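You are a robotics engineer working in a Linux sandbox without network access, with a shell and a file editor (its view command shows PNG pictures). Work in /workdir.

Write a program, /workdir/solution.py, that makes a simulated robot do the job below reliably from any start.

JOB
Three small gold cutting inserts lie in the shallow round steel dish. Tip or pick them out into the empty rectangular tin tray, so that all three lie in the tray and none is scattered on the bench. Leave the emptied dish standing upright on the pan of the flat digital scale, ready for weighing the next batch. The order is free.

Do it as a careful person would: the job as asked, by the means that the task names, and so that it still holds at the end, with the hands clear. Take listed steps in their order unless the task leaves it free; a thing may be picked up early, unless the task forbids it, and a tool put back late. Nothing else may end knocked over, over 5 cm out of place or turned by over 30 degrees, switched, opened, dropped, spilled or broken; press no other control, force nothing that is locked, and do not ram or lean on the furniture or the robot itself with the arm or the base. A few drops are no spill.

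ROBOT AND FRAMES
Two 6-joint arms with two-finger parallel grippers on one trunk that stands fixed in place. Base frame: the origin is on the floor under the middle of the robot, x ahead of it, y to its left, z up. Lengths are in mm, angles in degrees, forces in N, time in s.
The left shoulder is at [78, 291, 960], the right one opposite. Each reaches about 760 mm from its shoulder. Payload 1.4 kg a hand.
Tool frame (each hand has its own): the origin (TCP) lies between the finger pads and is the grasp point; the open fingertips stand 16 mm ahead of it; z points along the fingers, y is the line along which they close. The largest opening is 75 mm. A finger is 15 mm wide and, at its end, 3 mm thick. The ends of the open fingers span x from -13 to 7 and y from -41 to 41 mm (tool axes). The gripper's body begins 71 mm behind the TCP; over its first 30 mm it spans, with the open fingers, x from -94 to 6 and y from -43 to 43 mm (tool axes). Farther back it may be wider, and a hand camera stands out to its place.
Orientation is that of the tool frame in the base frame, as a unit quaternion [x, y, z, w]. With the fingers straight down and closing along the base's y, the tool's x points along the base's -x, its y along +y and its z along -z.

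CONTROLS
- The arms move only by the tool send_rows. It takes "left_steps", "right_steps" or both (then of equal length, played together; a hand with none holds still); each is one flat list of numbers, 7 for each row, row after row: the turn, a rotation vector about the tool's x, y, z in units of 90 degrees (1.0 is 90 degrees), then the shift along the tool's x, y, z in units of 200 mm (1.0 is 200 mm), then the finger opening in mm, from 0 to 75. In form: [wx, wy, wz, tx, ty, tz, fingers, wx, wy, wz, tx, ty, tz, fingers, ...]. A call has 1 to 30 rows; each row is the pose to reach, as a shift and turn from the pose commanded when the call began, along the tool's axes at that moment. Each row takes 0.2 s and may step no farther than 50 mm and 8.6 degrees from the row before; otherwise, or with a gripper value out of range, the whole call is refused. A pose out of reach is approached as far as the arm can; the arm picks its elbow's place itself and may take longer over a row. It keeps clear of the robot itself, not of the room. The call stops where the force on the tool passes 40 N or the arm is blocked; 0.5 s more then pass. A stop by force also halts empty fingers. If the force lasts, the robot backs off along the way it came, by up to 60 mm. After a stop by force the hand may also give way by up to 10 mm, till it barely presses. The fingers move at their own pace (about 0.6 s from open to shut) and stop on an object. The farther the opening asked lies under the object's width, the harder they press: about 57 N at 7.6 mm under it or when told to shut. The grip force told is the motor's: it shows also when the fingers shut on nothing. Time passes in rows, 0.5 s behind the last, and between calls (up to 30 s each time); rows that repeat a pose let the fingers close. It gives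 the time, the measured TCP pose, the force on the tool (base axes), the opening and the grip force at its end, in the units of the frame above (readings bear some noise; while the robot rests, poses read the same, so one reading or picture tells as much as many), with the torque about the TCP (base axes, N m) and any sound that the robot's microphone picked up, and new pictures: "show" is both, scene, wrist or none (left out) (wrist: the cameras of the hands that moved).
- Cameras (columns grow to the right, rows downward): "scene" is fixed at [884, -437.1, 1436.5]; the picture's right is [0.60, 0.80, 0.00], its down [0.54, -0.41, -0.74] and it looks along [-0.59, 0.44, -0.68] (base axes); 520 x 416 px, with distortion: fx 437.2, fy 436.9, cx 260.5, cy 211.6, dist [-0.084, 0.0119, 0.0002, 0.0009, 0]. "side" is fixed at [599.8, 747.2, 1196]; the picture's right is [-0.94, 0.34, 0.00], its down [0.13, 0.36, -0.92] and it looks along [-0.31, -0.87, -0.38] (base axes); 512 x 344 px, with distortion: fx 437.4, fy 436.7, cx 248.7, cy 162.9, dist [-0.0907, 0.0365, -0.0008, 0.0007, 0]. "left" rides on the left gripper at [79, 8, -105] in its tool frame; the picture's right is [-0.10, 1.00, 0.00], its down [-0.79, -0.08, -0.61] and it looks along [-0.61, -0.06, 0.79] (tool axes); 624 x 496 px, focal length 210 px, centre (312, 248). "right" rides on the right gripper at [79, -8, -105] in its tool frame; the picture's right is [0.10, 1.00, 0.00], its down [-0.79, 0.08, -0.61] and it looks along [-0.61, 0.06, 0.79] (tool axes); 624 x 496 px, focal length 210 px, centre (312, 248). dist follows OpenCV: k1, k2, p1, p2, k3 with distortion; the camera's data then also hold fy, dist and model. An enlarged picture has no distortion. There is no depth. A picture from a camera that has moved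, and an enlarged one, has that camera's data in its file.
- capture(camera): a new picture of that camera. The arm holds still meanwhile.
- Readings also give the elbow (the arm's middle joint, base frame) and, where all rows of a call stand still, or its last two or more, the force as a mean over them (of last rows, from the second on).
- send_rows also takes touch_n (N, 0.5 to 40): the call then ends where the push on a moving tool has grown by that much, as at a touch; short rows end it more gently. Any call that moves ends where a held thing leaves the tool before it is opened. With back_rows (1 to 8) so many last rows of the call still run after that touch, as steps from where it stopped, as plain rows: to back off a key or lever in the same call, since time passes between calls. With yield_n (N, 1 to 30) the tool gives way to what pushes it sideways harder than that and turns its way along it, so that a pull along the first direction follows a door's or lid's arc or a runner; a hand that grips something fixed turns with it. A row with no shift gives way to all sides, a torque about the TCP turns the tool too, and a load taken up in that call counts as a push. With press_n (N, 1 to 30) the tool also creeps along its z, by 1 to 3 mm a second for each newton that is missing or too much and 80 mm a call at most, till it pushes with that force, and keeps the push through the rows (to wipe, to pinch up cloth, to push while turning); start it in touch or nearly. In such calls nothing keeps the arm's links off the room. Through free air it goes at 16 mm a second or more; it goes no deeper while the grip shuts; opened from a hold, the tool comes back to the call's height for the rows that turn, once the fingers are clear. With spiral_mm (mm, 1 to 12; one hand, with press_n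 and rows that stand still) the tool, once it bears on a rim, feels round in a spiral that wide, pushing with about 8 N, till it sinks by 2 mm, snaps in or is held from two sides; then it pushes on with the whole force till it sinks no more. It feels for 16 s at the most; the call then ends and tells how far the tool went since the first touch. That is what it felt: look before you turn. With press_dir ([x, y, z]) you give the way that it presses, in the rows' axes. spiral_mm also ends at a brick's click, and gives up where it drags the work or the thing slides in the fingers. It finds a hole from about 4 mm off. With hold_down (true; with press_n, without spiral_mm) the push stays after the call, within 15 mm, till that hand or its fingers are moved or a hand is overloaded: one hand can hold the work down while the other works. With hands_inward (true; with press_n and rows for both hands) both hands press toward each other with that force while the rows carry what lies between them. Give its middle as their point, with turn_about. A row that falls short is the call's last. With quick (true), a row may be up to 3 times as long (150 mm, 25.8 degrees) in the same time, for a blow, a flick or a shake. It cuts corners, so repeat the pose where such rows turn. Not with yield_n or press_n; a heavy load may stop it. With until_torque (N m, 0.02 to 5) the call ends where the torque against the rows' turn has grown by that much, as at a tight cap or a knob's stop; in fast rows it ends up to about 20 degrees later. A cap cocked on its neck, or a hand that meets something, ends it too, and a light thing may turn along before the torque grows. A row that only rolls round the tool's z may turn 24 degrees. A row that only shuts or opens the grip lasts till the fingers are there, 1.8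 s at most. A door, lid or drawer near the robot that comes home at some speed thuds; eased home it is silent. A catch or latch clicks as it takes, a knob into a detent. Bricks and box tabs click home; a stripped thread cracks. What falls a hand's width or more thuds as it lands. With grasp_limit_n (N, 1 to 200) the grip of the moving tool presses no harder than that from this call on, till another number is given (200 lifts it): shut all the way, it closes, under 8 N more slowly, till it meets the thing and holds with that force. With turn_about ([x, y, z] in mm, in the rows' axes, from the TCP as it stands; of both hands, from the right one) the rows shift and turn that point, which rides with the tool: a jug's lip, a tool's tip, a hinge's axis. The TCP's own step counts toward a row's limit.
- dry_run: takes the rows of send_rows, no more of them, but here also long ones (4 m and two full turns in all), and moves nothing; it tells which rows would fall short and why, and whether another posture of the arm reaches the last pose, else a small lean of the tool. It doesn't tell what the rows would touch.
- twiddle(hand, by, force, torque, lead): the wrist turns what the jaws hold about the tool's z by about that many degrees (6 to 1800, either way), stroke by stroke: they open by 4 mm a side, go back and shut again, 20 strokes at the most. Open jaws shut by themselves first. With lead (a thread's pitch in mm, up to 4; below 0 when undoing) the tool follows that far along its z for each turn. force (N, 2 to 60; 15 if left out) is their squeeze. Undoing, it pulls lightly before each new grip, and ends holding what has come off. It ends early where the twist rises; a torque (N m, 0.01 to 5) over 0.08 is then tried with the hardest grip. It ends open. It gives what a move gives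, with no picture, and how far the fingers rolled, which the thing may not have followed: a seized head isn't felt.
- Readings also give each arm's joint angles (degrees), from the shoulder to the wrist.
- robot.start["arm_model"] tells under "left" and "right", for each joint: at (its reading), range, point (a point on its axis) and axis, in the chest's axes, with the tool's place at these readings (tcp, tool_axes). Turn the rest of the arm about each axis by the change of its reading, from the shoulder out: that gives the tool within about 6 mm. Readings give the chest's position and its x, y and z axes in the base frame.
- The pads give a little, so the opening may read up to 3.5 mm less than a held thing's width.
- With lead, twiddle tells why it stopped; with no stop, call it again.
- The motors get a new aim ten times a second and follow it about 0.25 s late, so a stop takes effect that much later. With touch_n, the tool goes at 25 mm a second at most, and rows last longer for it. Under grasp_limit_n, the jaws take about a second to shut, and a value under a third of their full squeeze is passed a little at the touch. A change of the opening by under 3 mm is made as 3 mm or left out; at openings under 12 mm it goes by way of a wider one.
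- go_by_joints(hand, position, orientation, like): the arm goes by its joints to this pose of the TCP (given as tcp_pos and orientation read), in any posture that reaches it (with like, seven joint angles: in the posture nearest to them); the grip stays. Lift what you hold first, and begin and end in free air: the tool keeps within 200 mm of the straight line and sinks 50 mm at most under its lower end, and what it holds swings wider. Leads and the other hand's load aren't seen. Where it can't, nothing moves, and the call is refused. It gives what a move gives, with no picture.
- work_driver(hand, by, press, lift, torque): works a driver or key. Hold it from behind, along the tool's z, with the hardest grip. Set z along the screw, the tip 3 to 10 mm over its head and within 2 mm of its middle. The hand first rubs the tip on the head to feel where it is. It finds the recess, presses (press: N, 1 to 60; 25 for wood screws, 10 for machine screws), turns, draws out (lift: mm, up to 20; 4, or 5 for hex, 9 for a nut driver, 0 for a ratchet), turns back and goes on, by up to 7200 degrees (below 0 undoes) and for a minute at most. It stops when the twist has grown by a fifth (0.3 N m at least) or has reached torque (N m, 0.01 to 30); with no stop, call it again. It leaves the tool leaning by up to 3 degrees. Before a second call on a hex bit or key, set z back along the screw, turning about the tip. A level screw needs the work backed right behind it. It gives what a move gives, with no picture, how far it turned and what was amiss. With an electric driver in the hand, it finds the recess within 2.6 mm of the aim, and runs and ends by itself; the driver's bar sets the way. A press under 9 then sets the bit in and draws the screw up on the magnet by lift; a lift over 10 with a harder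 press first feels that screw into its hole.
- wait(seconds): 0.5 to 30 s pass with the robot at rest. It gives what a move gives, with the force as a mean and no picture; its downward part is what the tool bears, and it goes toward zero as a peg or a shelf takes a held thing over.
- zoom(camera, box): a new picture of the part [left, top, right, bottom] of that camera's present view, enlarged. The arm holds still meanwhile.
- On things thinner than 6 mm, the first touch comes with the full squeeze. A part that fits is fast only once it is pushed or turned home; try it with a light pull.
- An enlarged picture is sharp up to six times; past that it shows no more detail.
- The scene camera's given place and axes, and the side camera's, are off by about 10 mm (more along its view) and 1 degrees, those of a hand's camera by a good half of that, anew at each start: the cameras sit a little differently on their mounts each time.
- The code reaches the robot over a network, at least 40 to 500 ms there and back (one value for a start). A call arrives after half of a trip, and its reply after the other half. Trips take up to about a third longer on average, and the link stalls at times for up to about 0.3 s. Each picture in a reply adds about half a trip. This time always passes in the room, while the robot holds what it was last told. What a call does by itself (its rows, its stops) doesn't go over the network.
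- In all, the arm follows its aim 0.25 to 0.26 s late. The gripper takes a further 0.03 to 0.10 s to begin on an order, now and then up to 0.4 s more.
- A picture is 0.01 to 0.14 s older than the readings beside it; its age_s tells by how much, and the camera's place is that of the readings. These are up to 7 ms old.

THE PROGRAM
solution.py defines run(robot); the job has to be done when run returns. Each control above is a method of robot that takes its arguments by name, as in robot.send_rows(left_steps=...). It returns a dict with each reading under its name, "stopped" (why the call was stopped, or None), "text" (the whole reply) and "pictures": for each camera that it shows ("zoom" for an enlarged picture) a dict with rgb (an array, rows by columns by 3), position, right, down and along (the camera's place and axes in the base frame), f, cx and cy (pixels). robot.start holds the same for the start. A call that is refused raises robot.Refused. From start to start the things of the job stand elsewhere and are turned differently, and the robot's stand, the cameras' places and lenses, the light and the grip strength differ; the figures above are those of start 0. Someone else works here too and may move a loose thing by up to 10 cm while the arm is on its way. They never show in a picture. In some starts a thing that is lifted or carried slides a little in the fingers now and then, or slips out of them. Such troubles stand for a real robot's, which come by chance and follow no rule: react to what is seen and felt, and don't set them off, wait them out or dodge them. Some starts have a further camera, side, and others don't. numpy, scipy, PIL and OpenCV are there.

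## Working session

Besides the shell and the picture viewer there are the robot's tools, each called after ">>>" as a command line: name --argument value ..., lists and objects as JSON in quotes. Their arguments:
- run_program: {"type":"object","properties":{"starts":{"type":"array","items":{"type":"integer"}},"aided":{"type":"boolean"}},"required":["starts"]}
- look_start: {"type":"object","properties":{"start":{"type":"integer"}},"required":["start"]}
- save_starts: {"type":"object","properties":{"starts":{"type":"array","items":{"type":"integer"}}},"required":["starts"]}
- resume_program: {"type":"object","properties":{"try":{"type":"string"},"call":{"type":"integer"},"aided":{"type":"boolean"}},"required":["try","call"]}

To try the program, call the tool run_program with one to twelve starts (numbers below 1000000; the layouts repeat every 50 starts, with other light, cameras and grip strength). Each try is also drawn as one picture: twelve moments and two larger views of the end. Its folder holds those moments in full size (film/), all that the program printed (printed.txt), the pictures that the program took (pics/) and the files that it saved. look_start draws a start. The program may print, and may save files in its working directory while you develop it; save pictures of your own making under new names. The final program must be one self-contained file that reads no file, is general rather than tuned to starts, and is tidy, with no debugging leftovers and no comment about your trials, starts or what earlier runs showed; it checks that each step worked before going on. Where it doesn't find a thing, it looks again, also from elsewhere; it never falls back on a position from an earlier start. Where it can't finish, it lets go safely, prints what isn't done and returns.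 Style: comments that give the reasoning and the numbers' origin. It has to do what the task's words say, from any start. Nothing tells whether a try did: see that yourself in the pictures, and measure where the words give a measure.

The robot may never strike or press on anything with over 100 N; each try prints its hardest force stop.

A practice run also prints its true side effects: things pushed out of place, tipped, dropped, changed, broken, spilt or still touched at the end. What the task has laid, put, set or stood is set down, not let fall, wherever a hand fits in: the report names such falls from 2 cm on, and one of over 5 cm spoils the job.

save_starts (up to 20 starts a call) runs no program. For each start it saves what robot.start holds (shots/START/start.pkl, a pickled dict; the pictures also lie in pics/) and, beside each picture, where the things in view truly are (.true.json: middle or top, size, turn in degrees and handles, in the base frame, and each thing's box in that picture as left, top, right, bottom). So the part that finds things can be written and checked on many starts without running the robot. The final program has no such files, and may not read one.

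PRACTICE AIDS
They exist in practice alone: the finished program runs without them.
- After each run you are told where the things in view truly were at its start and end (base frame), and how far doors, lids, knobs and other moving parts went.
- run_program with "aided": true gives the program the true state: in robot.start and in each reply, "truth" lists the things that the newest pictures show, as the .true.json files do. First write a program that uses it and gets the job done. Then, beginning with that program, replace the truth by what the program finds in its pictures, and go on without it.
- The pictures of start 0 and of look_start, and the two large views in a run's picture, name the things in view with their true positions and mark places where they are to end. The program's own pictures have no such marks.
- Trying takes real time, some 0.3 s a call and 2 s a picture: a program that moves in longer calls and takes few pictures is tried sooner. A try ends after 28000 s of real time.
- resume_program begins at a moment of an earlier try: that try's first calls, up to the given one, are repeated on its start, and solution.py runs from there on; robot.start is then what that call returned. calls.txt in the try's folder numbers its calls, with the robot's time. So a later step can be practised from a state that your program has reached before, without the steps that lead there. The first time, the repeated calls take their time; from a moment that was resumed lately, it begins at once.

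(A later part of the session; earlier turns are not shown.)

```bash
cd /workdir && cat dev/build.sh && wc -l parts/* && cat parts/a_vision.py
```

```text
cd /workdir; cat parts/a_vision.py parts/b_hand.py parts/c_job.py > parts/sol.py
if [ "$1" = final ]; then cp parts/sol.py solution.py; else cat parts/sol.py parts/z_debug.py > solution.py; fi
python3 -c "import solution" && rm -rf __pycache__
   317 parts/a_vision.py
   223 parts/b_hand.py
   401 parts/c_job.py
   238 parts/p1_vision.py
   941 parts/sol.py
    43 parts/z_debug.py
  2163 total
"""Move the three cutting inserts from the dish into the tray, then stand the dish on the scale.

The right hand picks the inserts one by one; the left hand carries the dish by its rim. The arms are
soft and their readings are some millimetres and degrees off, so every grasp and every set-down is aimed
with the camera of the hand that does it, and heights are confirmed by touch.

Lengths are in mm and angles in degrees. A pose is [x, y, z of the foot, yaw] in the base frame.
"""
import copy

import cv2
import numpy as np
from scipy.ndimage import map_coordinates, maximum_filter
from scipy.signal import correlate
from scipy.spatial.transform import Rotation

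# Measured sizes of the bench and the things; heights count from a thing's foot.
BENCH = 780.
DISH_FLOOR, DISH_RIM = 14, 42
TRAY_FLOOR = 4
SCALE_TOP = 18
TRAY_SIZE, SCALE_SIZE = (189, 114), (220, 170)
PAN_OFFSET = 18                 # from the scale's middle to the pan's, away from the display
TIP = np.array([0, 0, 16.])     # midway between the fingertips, in the tool frame
UP = np.array([0, 0, 1.])


class Trouble(Exception):
    """A step that cannot be completed."""


class DishOutOfReach(Trouble):
    """The dish stands too far from the hand that needs it."""


# ---------------------------------------------------------------- geometry

def turn(degrees):
    return Rotation.from_rotvec(degrees, degrees=True).as_matrix()


def turn_of(matrix):
    return Rotation.from_matrix(matrix).as_rotvec(degrees=True)


def tilted(up):
    """The shortest turn from the vertical to a direction."""
    return Rotation.align_vectors(up, UP)[0].as_matrix()


def unit(angle):
    angle = np.radians(angle)
    return np.stack([np.cos(angle), np.sin(angle), 0 * angle], -1)


def apart(a, b):
    """Horizontal distance."""
    return np.linalg.norm(np.asarray(a)[..., :2] - np.asarray(b)[..., :2], axis=-1)


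def placed(points, pose):
    return points @ turn(pose[3] * UP).T + pose[:3]


def outside(point, pose, size):
    """How far a point lies outside a rectangle (negative inside)."""
    local = (np.asarray(point)[..., :3] - pose[:3]) @ turn(pose[3] * UP)
    return (np.abs(local[..., :2]) - np.divide(size, 2)).max(-1)


def attitude(heading, lean, cant=0):
    """Tool axes: fingers down, their tips swung forward along the heading by lean and to its left by cant."""
    return turn(heading * UP) @ turn([cant, 0, 0]) @ turn([0, -lean, 0]) @ np.diag([-1., 1, -1])


def dashes(corners, step):
    """A polyline as tiny dashes [dash, end, xyz], so that a projection gives both place and direction."""
    way = np.r_[0, np.cumsum(np.linalg.norm(np.diff(corners, axis=0), axis=1))]
    at = np.arange(step / 2, way[-1], step)[:, None] + [-0.1, 0.1]
    return np.stack([np.interp(at, way, column) for column in corners.T], -1)


def ring(length, width, corner, middle, step=4):
    """The dashes of a level, rounded rectangle."""
    angles = np.arange(3., 364, 6)
    corners = np.sign(unit(angles)) * [length / 2 - corner, width / 2 - corner, 0] + corner * unit(angles)
    return dashes(corners + middle, step)


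# The measured edges by which each thing is recognised, one array for each height: rim and floor of dish
# and tray; the scale's plate with its tare button and display, which tell its two ends apart.
SHAPES = {
    'dish': [ring(146, 146, 73, DISH_RIM * UP), ring(125, 125, 62.5, DISH_FLOOR * UP, 6)],
    'tray': [ring(*TRAY_SIZE, 12, 18 * UP), ring(170, 96, 8, TRAY_FLOOR * UP, 10)],
    'scale': [np.vstack([ring(*SCALE_SIZE, 18, SCALE_TOP * UP), ring(19, 19, 9.5, [-86, -56, SCALE_TOP], 2),
                         ring(24, 61, 1, [-86, 0, SCALE_TOP], 3)])],
}
YAWS = {'dish': [0], 'tray': range(0, 180, 5), 'scale': range(0, 360, 5)}


def outline(name, pose):
    return placed(np.vstack(SHAPES[name]), pose)


def finger_outline(opening):
    """The last 25 mm of both fingers as the hand's camera sees them, in the tool frame."""
    corners = np.array([[-25, 0, -9], [-6, 0, 15], [5.5, 0, 16], [5.5, 3, 16], [7, 5.6, -5]]) + [0, opening / 2, 0]
    return np.vstack([dashes(corners, 1), dashes(corners[::-1] * [1, -1, 1], 1)])


# ---------------------------------------------------------------- pictures

def sample(image, pixels):
    return map_coordinates(image, [pixels[..., 1], pixels[..., 0]], order=1)


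def blurred(image, sigma):
    if np.iscomplexobj(image):
        return blurred(image.real, sigma) + 1j * blurred(image.imag, sigma)
    return cv2.GaussianBlur(image, (0, 0), sigma)


def gradient(image):
    """Directions in a picture are complex numbers: column + i * row."""
    return (cv2.Sobel(image, cv2.CV_32F, 1, 0) + 1j * cv2.Sobel(image, cv2.CV_32F, 0, 1)) / 8


def normals(ends):
    along = (ends[:, 1] - ends[:, 0]) @ [1, 1j]
    return -1j * along / (np.abs(along) + 1e-12)


def log_colours(rgb, sigma):
    """Differences of these do not depend on the exposure; the 12 keeps the grain of dark parts down."""
    return np.log(blurred(rgb.astype(np.float32), sigma) + 12)


def edge_field(rgb):
    """Edges in brightness or hue, each with a length of 0 to 1 and with twice its angle.

    Steel mirrors the room, so neither an edge's contrast nor which side is the darker can be foretold:
    squaring drops the sign, and the length levels off from a step of 2 % a pixel on.
    """
    colours = log_colours(rgb, 0.8)
    field = blurred(gradient(colours.mean(2)) ** 2 + gradient(colours[..., 0] - colours[..., 2]) ** 2, 0.8)
    strength = np.sqrt(np.abs(field)) + 1e-9
    return field / (strength * (strength + 0.02))


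class View:
    """A hand camera's picture, with the pose that the hand is believed to have had.

    An "error" is what that belief lacks: [tilt about x, tilt about y, height], taken at the fingertips.
    Things of known size on a level bench reveal it. Errors sideways or in heading stay hidden, but do no
    harm, for they shift the fingers and what is seen next to them alike.
    """

    def __init__(self, picture, tip, axes, mount, opening):
        self.rgb, self.focal = picture['rgb'], picture['f']
        self.centre = np.array([picture['cx'], picture['cy']]) - 0.5
        self.tip, self.axes, self.mount, self.opening = tip, axes, mount, opening
        # The gripper fills the picture under a roof that slopes away from the two fingertips.
        left, right = self.tool_pixels(np.array([[7, -opening / 2 - 5, 17], [7, opening / 2 + 5, 17]]))
        rows, columns = np.indices(self.rgb.shape[:2])
        aside = np.maximum(np.maximum(left[0] - columns, columns - right[0]), 0)
        roof = np.interp(columns, *np.array([left, right]).T) + 0.8 * aside
        self.free = np.pad((rows < roof)[3:-3, 3:-3], 3).astype(np.float32)
        self.edges = edge_field(self.rgb) * self.free

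    def hide(self, points):
        """Leave out what lies behind a thing."""
        hull = cv2.convexHull(np.round(self.pixels(points)).astype(np.int32))
        cv2.fillConvexPoly(self.free, hull, 0)
        cv2.polylines(self.free, [hull], True, 0, 7)
        self.edges *= self.free

    def corrected(self, error):
        return self.tip + error[2] * UP, turn([error[0], error[1], 0]) @ self.axes

    def tool_pixels(self, points):
        seen = (points - self.mount[0]) @ self.mount[1].T
        return seen[..., :2] / np.maximum(seen[..., 2:], 1) * self.focal + self.centre

    def pixels(self, points, error=(0, 0, 0)):
        tip, axes = self.corrected(error)
        return self.tool_pixels((points - tip) @ axes + TIP)

    def eye(self, error=(0, 0, 0)):
        tip, axes = self.corrected(error)
        return tip + axes @ (self.mount[0] - TIP)

    def plan(self, middle, half, z, step, error=(0, 0, 0)):
        """A square of the level plane z as seen from above: its points, colours and visibility."""
        ticks = np.arange(-int(half / step), int(half / step) + 1) * step
        points = np.stack(np.broadcast_arrays(middle[0] + ticks, middle[1] + ticks[:, None], z), -1)
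        pixels = self.pixels(points, error).astype(np.float32)
        return (points, cv2.remap(self.rgb, pixels, None, cv2.INTER_LINEAR),
                cv2.remap(self.free, pixels, None, cv2.INTER_NEAREST))

    def camera_place(self):
        """Where the camera really sits on the hand (up to some 15 mm off), and how clearly the fingers told."""
        fingers, (place, axes) = finger_outline(self.opening), self.mount
        normal, best = normals(self.tool_pixels(fingers)), np.zeros(3)
        for span, step, sigma in ((16, 1, 1.2), (1.5, 0.25, 0.7)):
            ticks = np.arange(-span, span + step / 2, step)
            shifts = best + np.stack(np.meshgrid(ticks, ticks, 2 * ticks[abs(ticks) < 0.7 * span]), -1).reshape(-1, 3) @ axes
            slope = gradient(log_colours(self.rgb, sigma).mean(2))
            across = sample(slope, self.tool_pixels(fingers[:, 0] - shifts[:, None])) / normal
            scores = ((across ** 2).real / (np.abs(across) * (np.abs(across) + 0.03) + 1e-9)).mean(1)
            best = shifts[scores.argmax()]
        return place + best, scores.max()

    def candidates(self, name, near, reach, error):
        """Rough poses with their scores: the shape's edges are slid over plan views, at each yaw."""
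        step, layers, scores = 3., [], []
        for shape in SHAPES[name]:
            points, rgb, free = self.plan(near, reach + 120, near[2] + shape[0, 0, 2], step, error)
            layers.append((shape, blurred(edge_field(rgb) * cv2.erode(free, np.ones((7, 7))), 1)))
        for yaw in YAWS[name]:
            scores.append(0)
            for shape, field in layers:
                cells = (shape @ turn(yaw * UP).T)[..., :2] / step + 50
                template = np.zeros((101, 101), np.complex64)
                np.add.at(template, tuple(np.round(cells[:, 0, ::-1].T).astype(int)), normals(cells) ** 2)
                scores[-1] += correlate(field, template, 'same', 'fft').real
        scores = np.array(scores) * (apart(points, near) < reach)
        peaks = np.argwhere((scores == maximum_filter(scores, (3, 7, 7), mode='wrap')) & (scores > 0))
        return [(scores[k, i, j], np.r_[points[i, j, :2], near[2], YAWS[name][k]], error) for k, i, j in peaks]

    def fit(self, name, pose, error, doubt, reaches=(10, 7, 5, 3, 2, 1.5), share=0.6):
        """Pull a shape onto the nearest edges; doubt is the error's expected size. Gives (support, pose, error).

        Support is how much of the visible outline lies on edges of the right direction. It shrinks where
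        less than the given share of the outline is in sight.
        """
        spread, guess = np.r_[doubt, 30, 30, 0.01, 20], np.r_[0, 0, 0, pose]
        state = np.r_[error, pose]

        def project(state):
            return self.pixels(outline(name, state[3:]), state)

        def probe(ends, offsets):
            normal = normals(ends)
            across = np.c_[normal.real, normal.imag]
            return across, (sample(self.edges, ends[:, :1] + offsets[..., None] * across[:, None]) / normal[:, None] ** 2).real

        for reach in reaches:
            ends, offsets = project(state), np.linspace(-reach, reach, 41)
            per_mm = np.maximum(self.focal / np.linalg.norm(outline(name, state[3:])[:, 0] - self.eye(), axis=1), 0.8)
            across, match = probe(ends, per_mm[:, None] * offsets)
            best = np.argmax(match * np.exp(-0.5 * (offsets / reach) ** 2), 1)
            miss, weight = offsets[best], np.maximum(match[np.arange(len(best)), best], 0)
            slopes = np.stack([((project(state + d / 100) - ends)[:, 0] * across).sum(1) * 100 / per_mm
                               for d in np.diag(spread)], 1)
            change = np.zeros(len(state))
            for _ in range(4):      # least squares that discount stray edges; about ten dashes count as one reading
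                trust = 0.1 * weight / (1 + ((miss - slopes @ change) / (0.35 * reach)) ** 2)
                change = np.linalg.solve(slopes.T @ (slopes * trust[:, None]) + np.eye(len(state)),
                                         slopes.T @ (trust * miss) - (state - guess) / spread)
            state += change * spread
        ends = project(state)
        support = probe(ends, np.array([[-1, 0, 1]]))[1].max(1).sum()
        return support / max(sample(self.free, ends[:, 0]).sum(), share * len(ends)), state[3:], state[:3]

    def search(self, name, near, reach, doubt):
        """The best (support, pose, error) for a thing within reach of a place."""
        tilts = np.arange(-(doubt[0] // 2), doubt[0] // 2 + 1) * 2.5
        rough = [c for a in tilts for b in tilts for c in self.candidates(name, near, reach, np.array([a, b, 0]))]
        fits = [self.fit(name, pose, error, doubt) for _, pose, error in sorted(rough, key=lambda c: -c[0])[:10]]
        if not fits:
            return 0, near, np.zeros(3)
        # A rolled rim shows several edges side by side, so try the neighbouring errors too, each with the
        # thing moved so that it keeps its place in the picture.
        _, pose, error = max(fits, key=lambda fit: fit[0])
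        ray = (pose[:3] - self.eye(error)) @ self.corrected(error)[1]
        for other in error + np.vstack([np.diag([1, 1, 4]), -np.diag([1, 1, 4])]):
            eye, way = self.eye(other), self.corrected(other)[1] @ ray
            fits.append(self.fit(name, np.r_[eye + way * (pose[2] - eye[2]) / way[2], pose[3]], other, doubt, (3, 2, 1.5, 1.5)))
        return max(fits, key=lambda fit: fit[0])

    def confirm(self, name, pose, doubt):
        """The best (support, pose, error) for a thing that should be within 25 mm of a pose, and is half hidden."""
        starts = [pose + [x, y, 0, 0] for x in (-15, 0, 15) for y in (-15, 0, 15)]
        return max((self.fit(name, start, np.zeros(3), doubt, share=0.4) for start in starts), key=lambda fit: fit[0])

    def locate_dish(self, foot, up, reach, doubt):
        """(support, foot, up) of a dish that may hang or stand aslant, starting from a guess.

        The search runs in the dish's own frame, and the error found is laid on the dish instead of the hand.
        """
        inside = copy.copy(self)
        inside.tip, inside.axes = (self.tip - foot[:3]) @ tilted(up), tilted(up).T @ self.axes
        support, pose, error = inside.search('dish', np.zeros(4), reach, doubt)
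        tip, axes = inside.corrected(error)
        swing = self.axes @ axes.T
        return support, self.tip + swing @ (pose[:3] - tip), swing[:, 2]

    def inserts(self, middle, reach, floor):
        """The inserts on a level floor, as rows of [x, y, floor, direction of their flats], clearest first."""
        points, rgb, _ = self.plan(middle, reach + 25, floor + 2, 1.)     # at half their height
        red, green, blue = np.moveaxis(log_colours(rgb, 0.7), -1, 0)
        # Under warm or cold light, grey things keep green - blue near 1.2 * (red - green). Gold lies about
        # 0.4 above that, wood about 0.15; wood is wide, though, and goes with the local median.
        gold = np.clip(green - blue - 1.2 * np.abs(red - green), 0, 1)
        gold -= cv2.medianBlur((gold * 255).astype(np.uint8), 45) / np.float32(255)
        blobs, slope, found = blurred(gold, 3), gradient(gold), []
        peaks = (blobs == maximum_filter(blobs, 9)) & (blobs > 0.1) & (apart(points, middle) < reach)
        for i, j in sorted(np.argwhere(peaks), key=lambda peak: -blobs[tuple(peak)]):
            distance, bright = apart(points, points[i, j]), gold > 0.5 * blobs[i, j]
            near = distance < 13        # an insert is a rhombus of 19 by 16 mm, nearly a square
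            spot = points[bright & near].mean(0)
            if bright[(distance > 16) & (distance < 22)].mean() < 0.2 and all(apart(spot, f) > 11 for f in found):
                flats = np.angle(np.sum(slope[near] ** 4 / (np.abs(slope[near]) ** 2 + 1e-9)), deg=True) / 4
                found.append([*spot[:2], floor, flats])
        return np.reshape(found, (-1, 4))
```

```bash
cd /workdir && cat parts/b_hand.py
```

```text
# ---------------------------------------------------------------- one arm

ELBOW_LEAST = 42        # the arm is straight at 19 degrees, and near that it neither lifts nor reads true


class Hand:
    """An arm with its gripper and camera. Places are those of the fingertips, corrected by what was seen."""

    def __init__(self, robot, side):
        self.robot, self.side = robot, side
        model, chest = robot.start['arm_model'][side], np.array(robot.start['chest position'])
        self.joints = [i for i, (low, high) in enumerate(model['range']) if high > low]
        self.home, self.limits, points, self.joint_axes = (
            np.array(model[key])[self.joints] for key in ('at', 'range', 'point', 'axis'))
        self.joint_points = points + chest
        self.shoulder = self.joint_points[0]
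        self.home_axes = Rotation.from_matrix(np.transpose(model['tool_axes'])).as_matrix()
        self.home_tip = model['tcp'] + chest + self.home_axes @ TIP
        self.skew, self.rise = np.eye(3), 0.    # true against read: the tool's turn, and its height
        self.clarity, self.levelled = 0, False
        self.read(robot.start)
        self.picture = robot.start['pictures'][side]
        self.mount = ((self.picture['position'] - self.tip) @ self.axes + TIP,
                      np.array([self.picture[key] for key in ('right', 'down', 'along')]) @ self.axes)
        self.opening = min(self.width, 75)
        # Friction leaves each joint short of its command by about this much, whichever way it last went.
        slack = np.array([0.15, 0.7, 0.5, 0.35, 0.2, 0.2])
        self.lag, self.rising = np.array([-slack, slack]), np.zeros(6, int)
        self.command = self.goal = self.farthest = self.angles

    def read(self, reply):
        self.angles = np.array(reply[self.side + '_joint angles'])[self.joints]
        self.read_axes = Rotation.from_quat(reply[self.side + '_orientation']).as_matrix()
        self.read_tip = reply[self.side + '_tcp_pos'] + self.read_axes @ TIP
        self.width = reply[self.side + '_width']

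    @property
    def tip(self):
        return self.read_tip + self.rise * UP

    @property
    def axes(self):
        return self.read_axes @ self.skew

    @property
    def holding(self):
        """Shut on nothing, the jaws read under 1 mm; on the dish's wall, the thinnest load, 2 mm or more."""
        return self.opening == 0 and self.width > 1.3

    def correct(self, view, error):
        view.tip, view.axes = view.corrected(error)
        self.skew, self.rise = self.read_axes.T @ view.axes, view.tip[2] - self.read_tip[2]
        self.levelled = True

    def forward(self, angles):
        """Tip, axes and Jacobian as they would be read; a radian of turn counts like 200 mm."""
        axes, shift, hinges, pivots = np.eye(3), np.zeros(3), [], []
        for axis, point, step in zip(self.joint_axes, self.joint_points, turn(self.joint_axes * (angles - self.home)[:, None])):
            hinges.append(axes @ axis)
            pivots.append(axes @ point + shift)
            shift, axes = shift + axes @ (point - step @ point), axes @ step
        tip = axes @ self.home_tip + shift
        return tip, axes @ self.home_axes, np.hstack([np.cross(hinges, tip - pivots), 200 * np.array(hinges)]).T

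    def inverse(self, tip, axes, angles, fine=False):
        """Joint angles for a pose, and by how much they miss it. Fine: the elbow rests and the lean gives."""
        weights, free = np.repeat([1, 0.1 if fine else 1], 3), np.array([1, 1, not fine, 1, 1, 1])
        for _ in range(40):
            at, facing, jacobian = self.forward(angles)
            miss = weights * np.r_[tip - at, 200 * np.radians(turn_of(axes @ facing.T))]
            jacobian = jacobian * weights[:, None] * free
            step = np.degrees(np.linalg.solve(jacobian.T @ jacobian + 30 * np.eye(6), jacobian.T @ miss))
            if np.abs(step).max() < 0.003:
                break
            angles = np.clip(angles + step * min(1, 20 / np.abs(step).max()), self.limits[:, 0] + 2, self.limits[:, 1] - 2)
            if not fine and angles[2] < ELBOW_LEAST:
                return self.inverse(tip, axes, np.r_[angles[:2], ELBOW_LEAST, angles[3:]], True)
        return angles, np.linalg.norm(miss)

    def bearing(self, point):
        return np.angle((point[:2] - self.shoulder[:2]) @ [1, 1j], deg=True)

    def reaches(self, tip, axes, elbow=52):
        """Whether a pose leaves room in the elbow and in the wrist, which ends at 88 degrees."""
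        angles, miss = self.inverse(tip - self.rise * UP, axes @ self.skew.T, self.home)
        return miss < 1 and angles[2] > elbow and angles[3] < 84

    def leaning(self, tip, least=20):
        """Tool axes for a place: headed away from the shoulder, with no more lean than its distance needs.

        Upright fingers reach only some 480 mm; past 40 degrees the camera comes too near the bench.
        """
        for lean in range(least, 41, 2):
            if self.reaches(tip, attitude(self.bearing(tip), lean)):
                break
        return attitude(self.bearing(tip), lean)

    def send(self, path, **options):
        """Play a path of joint angles. Gives whether it ran to its end."""
        tip, axes, _ = self.forward(self.command)
        rows = []
        for at, facing, _ in map(self.forward, path):
            shift = (at - facing @ TIP) - (tip - axes @ TIP)
            rows += [*turn_of(axes.T @ facing) / 90, *shift @ axes / 200, self.opening]
        reply = self.robot.send_rows(**{self.side + '_steps': [float(value) for value in rows]}, **options)
        self.read(reply)
        self.command = path[-1]
        if reply['stopped'] or 'out of reach' in reply['text']:
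            self.command = self.goal = self.farthest = self.angles
            return False
        return True

    def drive(self, tip, axes, pace, fine):
        """Go straight to a pose (as read), at pace mm a row, with each joint led by its lag.

        The elbow sticks the most and jumps when it turns back, so fine moves do without it.
        """
        free = np.array([1, 1, not fine, 1, 1, 1], bool)
        angles = np.where(free, self.goal, self.angles)
        start, facing, _ = self.forward(angles)
        shift, swing = tip - start, turn_of(axes @ facing.T)
        count = int(min(24, max(np.linalg.norm(shift), 5 * np.linalg.norm(swing)) / pace)) + 2
        lead, path = self.command - angles, []
        for row in range(1, 30):
            share = (1 - np.cos(np.pi * min(1, row / count))) / 2
            angles, _ = self.inverse(start + share * shift, turn(share * swing) @ facing, angles, fine)
            turned_back = ((angles - self.farthest) * (2 * self.rising - 1) < -0.12) & free
            self.rising = np.where(turned_back, 1 - self.rising, self.rising)
            self.farthest = np.where((angles - self.farthest) * (2 * self.rising - 1) > 0, angles, self.farthest)
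            wanted = np.where(free, self.lag[self.rising, range(6)], lead)
            lead = lead + np.clip(wanted - lead, -0.6, 0.6)
            path.append(np.clip(angles + lead, self.limits[:, 0] + 0.3, self.limits[:, 1] - 0.3))
            if row >= count and np.allclose(lead, wanted):
                break
        self.goal = angles
        return self.send(path)

    def move(self, tip, axes, opening=None):
        """A move through free air with no heavy load, from which the joints' lags are learnt."""
        self.opening = self.opening if opening is None else opening
        before = self.angles
        done = self.drive(tip - self.rise * UP, axes @ self.skew.T, 20, False)
        for joint in np.flatnonzero(done & ((self.angles - before) * (2 * self.rising - 1) > 1)):
            way = self.rising[joint], joint
            self.lag[way] += 0.3 * (self.command[joint] - self.angles[joint] - self.lag[way])
        return done

    def shift(self, by, swing=np.eye(3), pace=6, fine=True):
        """Shift and turn the goal, which keeps whatever sag or press there is."""
        tip, axes, _ = self.forward(np.r_[self.goal[:2], self.angles[2] if fine else self.goal[2], self.goal[3:]])
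        return self.drive(tip + by, swing @ axes, pace, fine)

    def lift(self, z):
        self.shift(max(z - self.tip[2] + self.press, 0) * UP, pace=8)

    @property
    def press(self):
        """How far the goal lies under the tips: a push of about 0.7 N a mm, or (negative) a load's sag."""
        return self.forward(self.angles)[0][2] - self.forward(np.r_[self.goal[:2], self.angles[2], self.goal[3:]])[0][2]

    def lower(self, spot):
        """Step down to a spot until the tips stall and bear no load. Gives whether that was at its height.

        The force reading is mostly friction, so a touch is told by the tips staying behind their goal.
        """
        trail, sunk, aside = [(0, self.tip[2])], 0, spot - self.tip
        while self.tip[2] > spot[2] - 12:
            step = np.clip(self.tip[2] - spot[2] - 6, 3, 12)
            if not self.shift(np.r_[aside[:2], -step], pace=4):
                return False
            sunk += step
            moving = trail[-1][1] - self.tip[2] > step / 2
            aside = (spot - self.tip) * (0.7 if moving else 0)
            trail.append((sunk, self.tip[2]))
            stall = max(sunk - then for then, z in trail if z - self.tip[2] < 1.5)
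            there = self.tip[2] < spot[2] + 8
            if stall > (5.5 if there else 11) and self.press > 3 or stall > 38:
                return there
        return False

    def grip(self, opening, **options):
        self.opening = opening
        self.send([self.command] * 3, **options)

    def look(self, points=None):
        """A new view: the whole picture, or the part that holds these points, enlarged up to six times."""
        if points is None:
            picture = self.robot.capture(camera=self.side)['pictures'][self.side]
        else:
            whole = np.array(self.picture['rgb'].shape[1::-1])
            pixels = View(self.picture, self.tip, self.axes, self.mount, self.width).pixels(points).reshape(-1, 2)
            size = whole * np.clip(((np.ptp(pixels, axis=0) + 30) / whole).max(), 1 / 6, 0.95)
            corner = np.clip((pixels.min(0) + pixels.max(0) - size) / 2, 0, whole - size)
            picture = self.robot.zoom(camera=self.side, box=[int(v) for v in (*corner, *corner + size)])['pictures']['zoom']
        return View(picture, self.tip, self.axes, self.mount, self.width)

    def overlook(self, spot, height):
        """Look at a spot from above. The camera sees past the fingers from 8 to 53 degrees off the vertical."""
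        distance = apart(spot, self.shoulder)
        tip = np.r_[self.shoulder[:2], BENCH + height] + np.clip(distance - 0.6 * height, 230, 470) * unit(self.bearing(spot))
        self.move(tip, self.leaning(tip, 10 if distance < 380 else 20), None if self.holding else 60)
        view = self.look()
        if self.clarity < 0.75:     # the black fingers score 0.85 in the shade, 0.5 to 0.65 in the sun
            place, clarity = view.camera_place()
            if clarity > max(self.clarity, 0.45):
                self.mount, self.clarity = (place, self.mount[1]), clarity
                view = self.look()
        return view

    def release(self, opening):
        """Let go, and rise till the tips are over the dish's rim or anything else that they were beside."""
        if self.holding:
            self.lift(self.tip[2])      # take the press off, or the opening fingers drag what is under them
        self.grip(opening)
        self.lift(self.tip[2] + 55)

    def park(self):
        """Set down whatever is still held, and go high up before the shoulder, out of the other hand's way."""
        if self.holding:
            self.lower(np.r_[self.tip[:2], BENCH])
            self.release(30)
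        self.move(np.array([300, 350 * np.sign(self.shoulder[1]), BENCH + 200]), attitude(0, 10))
```

```bash
cd /workdir && cat parts/c_job.py
```

```text
# ---------------------------------------------------------------- the job

INSERTS = 3
HOVER = BENCH + DISH_RIM + 22       # the tips clear the dish's rim even before their height is corrected
# Places to look at, in turn, until a thing is found; each view covers about 250 mm around its place.
LOOKOUTS = {
    'dish': [(480, 0), (560, -120), (560, 120), (380, -80), (380, 80)],
    'tray': [(450, -270), (560, -200), (350, -330), (520, -420), (400, -100)],
    'scale': [(450, 200), (550, 130), (380, 280), (550, 300), (400, 60)],
}
# True outlines earn a support of 0.7 to 0.9; less for the scale, whose plate can mirror the bench's own tone.
LEAST_SUPPORT = {'dish': 0.68, 'tray': 0.62, 'scale': 0.56}
# The size of the error to expect in a view: tilt, tilt, height.
SURE, UNSURE, SLID = (1.5, 1.5, 5), (4, 4, 6), (6, 6, 10)


class Job:
    def __init__(self, robot):
        self.left, self.right = Hand(robot, 'left'), Hand(robot, 'right')
        self.poses, self.dish_up, self.dish_lifted = {}, UP, False
        self.pickup = None      # where the dish stood while it was emptied
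        self.in_tray, self.on_pan = 0, False

    # ------------------------------------------------------------ looking

    def see(self, hand, view, name, near, reach):
        """Update a thing's pose, and the hand's own tilt and height, if the view shows it."""
        if name == 'dish' and self.dish_lifted:
            return self.see_dish(view, self.resting_places(near), reach, UNSURE)
        if name == 'scale':
            view.hide(self.dish_outline())
        support, pose, error = view.search(name, near, reach, SURE if hand.levelled else UNSURE)
        if not hand.clarity or support < LEAST_SUPPORT[name]:
            return False
        hand.correct(view, error)
        self.poses[name] = pose
        return True

    def dish_outline(self):
        return np.vstack(SHAPES['dish'])[:, 0] @ tilted(self.dish_up).T + self.poses['dish'][:3]

    def resting_places(self, near):
        """How a dish that was let go may stand: on the bench, on the scale, or aslant over one of its edges."""
        level = [(np.r_[near[:2], z], UP) for z in (BENCH, BENCH + SCALE_TOP)]
        downhill = unit(self.poses['scale'][3] + np.arange(0, 360, 90))
        # With a foot of 45 mm radius over an 18 mm step, it leans by about 15 degrees and stands 11 mm high.
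        return level + [(np.r_[near[:2], BENCH + 11], 0.97 * UP + 0.26 * way) for way in downhill]

    def resting_height(self, foot):
        return BENCH + np.interp(outside(foot, self.poses['scale'], SCALE_SIZE), [0, 45, 65], [SCALE_TOP, 9, 0])

    def see_dish(self, view, guesses, reach, doubt):
        """Update the dish's foot and tilt, if the view shows it near one of the guesses for them.

        A lower, farther dish looks much like a higher, nearer one, so a height that cannot be counts against a fit.
        """
        support, foot, up = max((view.locate_dish(*guess, reach, doubt) for guess in guesses),
                                key=lambda fit: fit[0] - 0.005 * abs(fit[1][2] - self.resting_height(fit[1])))
        if support < 0.6:
            return False
        self.poses['dish'], self.dish_up = np.r_[foot, 0], up
        return True

    def find(self, hand, name):
        """Bring the camera over a thing: look where it was last seen, then all around, then again with more doubt."""
        spots = ([self.poses[name]] if name in self.poses else []) + [np.array([x, y, BENCH, 0]) for x, y in LOOKOUTS[name]]
        for _ in range(2):
            for spot in spots:
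                for _ in range(3):
                    if not self.see(hand, hand.overlook(spot, 120 if hand.holding else 220), name, spot, 250):
                        break
                    if apart(self.poses[name], spot) < 60:      # else part of it may be out of the picture
                        return self.poses[name]
                    spot = self.poses[name]
            hand.levelled = False
        raise Trouble(f'the {name} was not found')

    def contents(self, hand, name):
        """The inserts in the dish or tray, from a close view; None if the thing is no longer seen there."""
        view = hand.look(outline(name, self.poses[name]))
        if not self.see(hand, view, name, self.poses[name], 130):
            return None
        pose = self.poses[name]
        if name == 'dish':
            return view.inserts(pose, 62, pose[2] + DISH_FLOOR)
        inserts = view.inserts(pose, 110, pose[2] + TRAY_FLOOR)
        return inserts[outside(inserts, pose, TRAY_SIZE) < -2]

    def survey(self, hand, name):
        for _ in range(3):
            self.find(hand, name)
            if (inserts := self.contents(hand, name)) is not None:
                return inserts
        raise Trouble(f'the inside of the {name} could not be seen')

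    # ------------------------------------------------------------ inserts

    def hidden_inserts(self):
        """What a steeper view shows in the dish: an insert may lie behind its near wall."""
        hand, dish = self.right, self.poses['dish']
        hand.overlook(dish[:3] + 100 * unit(hand.bearing(dish)), 160)
        inserts = self.contents(hand, 'dish')
        return self.survey(hand, 'dish') if inserts is None else inserts

    def stray_inserts(self):
        """Search the bench along the way from the dish's first place to the tray, from several sides."""
        hand, tray = self.right, self.poses['tray']
        middle = (self.pickup + tray) / 2
        for spot in (middle, self.pickup, tray, middle + [120, 0, 0, 0], middle - [100, 0, 0, 0]):
            for glint in hand.overlook(spot, 160).inserts(spot, 170, BENCH):
                if outside(glint, tray, TRAY_SIZE) > -4:
                    close = hand.look(glint[:3] + 40 * unit(np.arange(0, 360, 90))).inserts(glint, 20, BENCH)
                    if len(close):
                        return close[:1]
        return []

    def insert_attitude(self, insert, others):
        """Tool axes that close on an insert's flats, clear of its neighbours and of walls."""
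        hand, spot = self.right, insert[:3]

        def cost(heading):
            ends = spot + 16 * unit(heading + np.array([90, -90]))
            crowding = sum(np.maximum(16 - apart(ends, other), 0).sum() for other in others if apart(other, spot) > 8)
            if spot[2] > BENCH:     # the floor ends at 60 mm; the leaning fingers pass the rim 19 mm farther back
                crowding += np.maximum(apart(ends, self.poses['dish']) - 54, 0).sum()
                crowding += np.maximum(apart(ends - 19 * unit(heading), self.poses['dish']) - 68, 0).sum()
            else:
                crowding += np.maximum(12 - outside(ends, self.poses['tray'], TRAY_SIZE), 0).sum()
            return abs((heading - insert[3] + 45) % 90 - 45) + 0.25 * abs(heading - hand.bearing(spot)) + 4 * crowding

        for heading in sorted(hand.bearing(spot) + np.arange(-60, 61, 5), key=cost)[:12]:
            for lean in range(20, 41, 2):
                if hand.reaches(np.r_[spot[:2], HOVER], attitude(heading, lean)):
                    return attitude(heading, lean)
        raise (DishOutOfReach if spot[2] > BENCH else Trouble)('an insert is out of reach')

    def hover_over(self, insert, inserts):
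        """Bring the open fingers over one of these inserts. Gives its place as judged from there, or None."""
        hand = self.right
        for _ in range(3):
            hand.move(np.r_[insert[:2], HOVER], self.insert_attitude(insert, inserts), 28)
            if insert[2] > BENCH:
                in_dish = insert - np.r_[self.poses['dish'][:2], 0, 0]
                inserts = self.contents(hand, 'dish')
                # From here the rim hides some 25 mm of the floor behind it; an insert there rides with the dish.
                if inserts is not None and np.linalg.norm(in_dish[:2] - 25 * unit(hand.bearing(insert))[:2]) > 62:
                    inserts = [in_dish + np.r_[self.poses['dish'][:2], 0, 0], *inserts]
            else:
                inserts = hand.look(insert[:3] + 60 * unit(np.arange(0, 360, 90))).inserts(insert, 60, BENCH)
            if inserts is None or not len(inserts):
                return None
            insert = min(inserts, key=lambda i: apart(i, hand.tip))
            if apart(insert, hand.tip) < 12:
                return insert
        return None

    def pick(self, inserts):
        """Take one of these inserts. Gives whether it is held."""
        hand = self.right
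        insert = self.hover_over(min(inserts, key=lambda i: apart(i, hand.shoulder)), inserts)
        if insert is None:
            return False
        # The tips' near corners touch first, with their middle 2 mm above the floor.
        spot = insert[:3] + 2 * UP
        for _ in range(3):
            if not hand.lower(spot):
                break
            hand.rise += spot[2] - hand.tip[2]
            seen = hand.look(hand.tip + 30 * unit(np.arange(0, 360, 90))).inserts(hand.tip, 18, insert[2])
            if len(seen):       # else the near rim hides it, and the view from above has to do
                spot[:2] = min(seen, key=lambda i: apart(i, spot))[:2]
            # Pushed far by one finger, or nipped at a corner, an insert twists out of the 11 mm wide tips.
            across = (spot - hand.tip) @ hand.axes[:, 1]
            if abs(across) < 5 and apart(spot - across * hand.axes[:, 1], hand.tip) < 4:
                hand.grip(0, grasp_limit_n=20)
                if hand.width < 8:      # an insert reads 11 mm across its flats: this is a wall, or nothing
                    hand.grip(28)
                break
            hand.lift(spot[2] + 22)
        hand.lift(HOVER - 4)
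        return hand.holding

    def lay_in_tray(self):
        """Carry the held insert to a free place in the tray and put it down there, unless it slips on the way."""
        hand = self.right
        slots = np.array([[x, y, TRAY_FLOOR + 2] for x in range(-45, 46, 15) for y in (-12, 0, 12)])
        spot = self.poses['tray'][:3]
        for _ in range(6):
            tip = np.r_[spot[:2], BENCH + 48]       # low, so that a slip is a short fall
            hand.move(tip, hand.leaning(tip))
            if not hand.holding:
                return
            inserts = self.contents(hand, 'tray')
            if inserts is None:
                spot = self.find(hand, 'tray')[:3]
                continue
            # Near the tray's middle, with room for the fingers beside the inserts that are there.
            free = placed(slots, self.poses['tray'])
            room = np.min([apart(free, other) for other in inserts] + [np.full(len(free), 28)], 0)
            spot = free[np.argmax(room - 0.1 * apart(free, self.poses['tray']) - 0.05 * apart(free, hand.tip))]
            if apart(spot, hand.tip) < 20:
                if hand.lower(spot) or not hand.holding:
                    self.in_tray += hand.holding
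                    return hand.release(22)
                hand.lift(HOVER)
        raise Trouble('an insert could not be set down in the tray')

    def empty_dish(self):
        """Move inserts from the dish to the tray until none is seen in the dish, and count those in the tray."""
        hand = self.right
        for _ in range(12):
            inserts, self.pickup = self.survey(hand, 'dish'), self.poses['dish']
            if not len(inserts) or 'tray' not in self.poses:
                self.in_tray = len(self.survey(hand, 'tray'))
            if not len(inserts) and self.in_tray < INSERTS:
                inserts = self.hidden_inserts()
            if not len(inserts):
                return
            if self.pick(inserts):
                self.lay_in_tray()
        raise Trouble('an insert could not be taken out of the dish')

    def gather_strays(self):
        """Fetch inserts that slipped onto the bench. This comes last: the dish would hide them or be in the way."""
        hand = self.right
        for _ in range(8):
            self.in_tray = len(self.survey(hand, 'tray'))
            if self.in_tray >= INSERTS or not len(inserts := self.stray_inserts()):
                return
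            if self.pick(inserts):
                self.lay_in_tray()
        raise Trouble('an insert could not be picked off the bench')

    # ------------------------------------------------------------ dish

    def pan(self):
        return placed(np.array([PAN_OFFSET, 0, SCALE_TOP]), self.poses['scale'])

    def wall(self, heading, above=0):
        """The place on the dish's wall to pinch: on a heading's left, 17 mm under the rim."""
        return self.poses['dish'][:3] + tilted(self.dish_up) @ (68 * unit(heading + 90) + (DISH_RIM - 17 + above) * UP)

    def wall_attitude(self, hand):
        """Heading and tool axes for the pinch, with elbow room left for the lift.

        Beside the dish, the lean that reach calls for runs along the wall; the cant follows the wall's flare.
        """
        for heading in hand.bearing(self.poses['dish']) + np.array([7, 20, 35]):
            for lean in range(20, 45, 2):
                axes = tilted(self.dish_up) @ attitude(heading, lean, -10)
                if hand.reaches(self.wall(heading, 45), axes, elbow=62):
                    return heading, axes
        raise DishOutOfReach('the dish is out of reach')

    def follow_dish(self, hand, reach, doubt):
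        return self.see_dish(hand.look(), [(self.poses['dish'], self.dish_up)], reach, doubt)

    def take_dish(self, hand):
        """Pinch the dish's wall. Gives whether it is held."""
        for _ in range(3):
            heading, axes = self.wall_attitude(hand)
            hand.move(self.wall(heading, 45), axes, 36)
            if not self.follow_dish(hand, 130, (4, 4, 10)):
                return False
            if apart(self.wall(heading, 45), hand.tip) < 12:
                break
        else:
            return False
        for above in (20, 0, 0):
            if np.linalg.norm(self.wall(heading, above) - hand.tip) > 2.5:
                hand.shift(self.wall(heading, above) - hand.tip)
        if self.follow_dish(hand, 30, SURE) and np.linalg.norm(self.wall(heading) - hand.tip) < 10:
            hand.grip(0, grasp_limit_n=200)
        if not hand.holding:
            hand.release(36)
        return hand.holding

    def move_dish(self, hand, by, swing=np.eye(3)):
        """Move the hand, and see how the dish hangs in it then: it droops by 8 degrees, and may slide or slip out."""
        foot, up = (self.poses['dish'][:3] - hand.tip) @ hand.axes, self.dish_up @ hand.axes
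        hand.shift(by, swing, 10, False)
        self.poses['dish'], self.dish_up = np.r_[hand.tip + hand.axes @ foot, 0], hand.axes @ up
        return hand.holding and self.follow_dish(hand, 30, SLID)

    def steer_dish(self, hand, goal, slack, swing=np.eye(3)):
        """Bring the held dish's foot to a goal, level. Gives whether it is seen there."""
        for _ in range(4):
            swing = swing @ tilted(self.dish_up).T
            if not self.move_dish(hand, goal - swing @ (self.poses['dish'][:3] - hand.tip) - hand.tip, swing):
                return False
            dish, swing = self.poses['dish'], np.eye(3)
            if apart(dish, goal) < slack and abs(dish[2] - goal[2]) < 6 and apart(self.dish_up, UP) < 0.06:
                return True
        return False

    def scale_still_there(self, hand):
        """Check past the held dish, and refine the scale's pose. In place it earns 0.75 or more, moved under 0.6."""
        view = hand.look()
        view.hide(self.dish_outline())
        support, pose, error = view.confirm('scale', self.poses['scale'], SURE)
        if support < 0.65:
            return False
        hand.correct(view, error)
        self.poses['scale'] = pose
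        return True

    def carry_to_pan(self, hand, wary):
        """Bring the held dish just over the pan. Gives whether it got there."""
        self.dish_lifted, start = True, self.poses['dish']
        height = BENCH + SCALE_TOP + 18     # clear of the scale, yet a slip is a fall of under 5 cm
        if not (self.move_dish(hand, 35 * UP) and self.steer_dish(hand, np.r_[start[:2], height], 25)):
            return False
        # 45 mm short of the pan, the camera sees the scale's near end, and the foot is not yet over the button.
        way = hand.bearing(self.pan())
        swing = turn((way - hand.bearing(start)) * UP)
        if not self.steer_dish(hand, np.r_[self.pan()[:2], height] - 45 * unit(way), 25, swing):
            return False
        if not self.scale_still_there(hand) and wary:
            self.steer_dish(hand, np.r_[start[:2], height], 25, swing.T)
            return False
        return self.steer_dish(hand, np.r_[self.pan()[:2], height - 5], 8)

    def set_dish_down(self, hand, spot):
        """Lower the dish until it is borne: where that is expected, or else on the bench."""
        grip = hand.tip - self.poses['dish'][:3]
        for z in (self.resting_height(spot), BENCH):
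            if hand.holding and hand.press < 3:
                hand.lower(np.r_[spot[:2], z] + grip)
        hand.release(36)

    def see_dish_on_pan(self, hand):
        """Find dish and scale anew. If they are close, judge both from the same place."""
        self.find(hand, 'dish')
        self.find(hand, 'scale')
        if apart(self.poses['dish'], self.pan()) < 60:
            self.follow_dish(hand, 30, SURE)
        self.on_pan = apart(self.poses['dish'], self.pan()) < 20
        return self.on_pan

    def stand_dish_on_pan(self):
        hand = self.left
        self.see_dish_on_pan(hand)
        for attempt in range(6):
            if self.take_dish(hand):
                # If the scale cannot be made out past the dish time after time, the view from above has to do.
                arrived = self.carry_to_pan(hand, wary=attempt < 3)
                self.set_dish_down(hand, self.pan() if arrived else self.poses['dish'])
            if self.see_dish_on_pan(hand):
                return
        raise Trouble('the dish could not be set on the pan')

    def draw_dish_nearer(self, hand):
        """Slide the dish over the bench, clear of tray and scale, to where both hands reach it."""
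        self.find(hand, 'dish')
        if hand is self.left:
            self.find(hand, 'scale')
        if self.take_dish(hand):
            dish = self.poses['dish'][:3]
            shifts = (np.arange(0, 121, 20)[:, None, None] * unit(np.arange(0, 360, 10))).reshape(-1, 3)
            ways = dish + np.linspace(0, 1, 7)[:, None, None] * shifts
            room = np.minimum(*(outside(ways, self.poses[name], size) for name, size in (('tray', TRAY_SIZE), ('scale', SCALE_SIZE))))
            reach = np.maximum(apart(ways[-1], self.left.shoulder), apart(ways[-1], self.right.shoulder))
            clear = room.min(0) >= min(room[0, 0], 90)      # the rim's 73 mm and the finger outside it
            hand.shift(shifts[clear][reach[clear].argmin()], pace=5, fine=False)
            hand.release(36)

    # ------------------------------------------------------------ the whole

    def work(self, step, hand, other):
        """Do a step with one hand. If the dish was put too far from it, the other hand helps."""
        try:
            step()
        except DishOutOfReach:
            hand.park()
            self.draw_dish_nearer(other)
            other.park()
            step()
        hand.park()

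    def do(self):
        self.left.park()
        self.work(self.empty_dish, self.right, self.left)
        self.work(self.stand_dish_on_pan, self.left, self.right)
        if self.in_tray < INSERTS:
            self.gather_strays()
            self.right.park()


def run(robot):
    job = Job(robot)
    try:
        job.do()
    except (Trouble, robot.Refused) as trouble:
        print('Stopped:', trouble)
        for hand in (job.left, job.right):
            hand.park()
    if job.in_tray < INSERTS:
        print(f'Not done: only {job.in_tray} of the {INSERTS} inserts are in the tray.')
    if not job.on_pan:
        print('Not done: the dish was not seen standing on the pan.')
```

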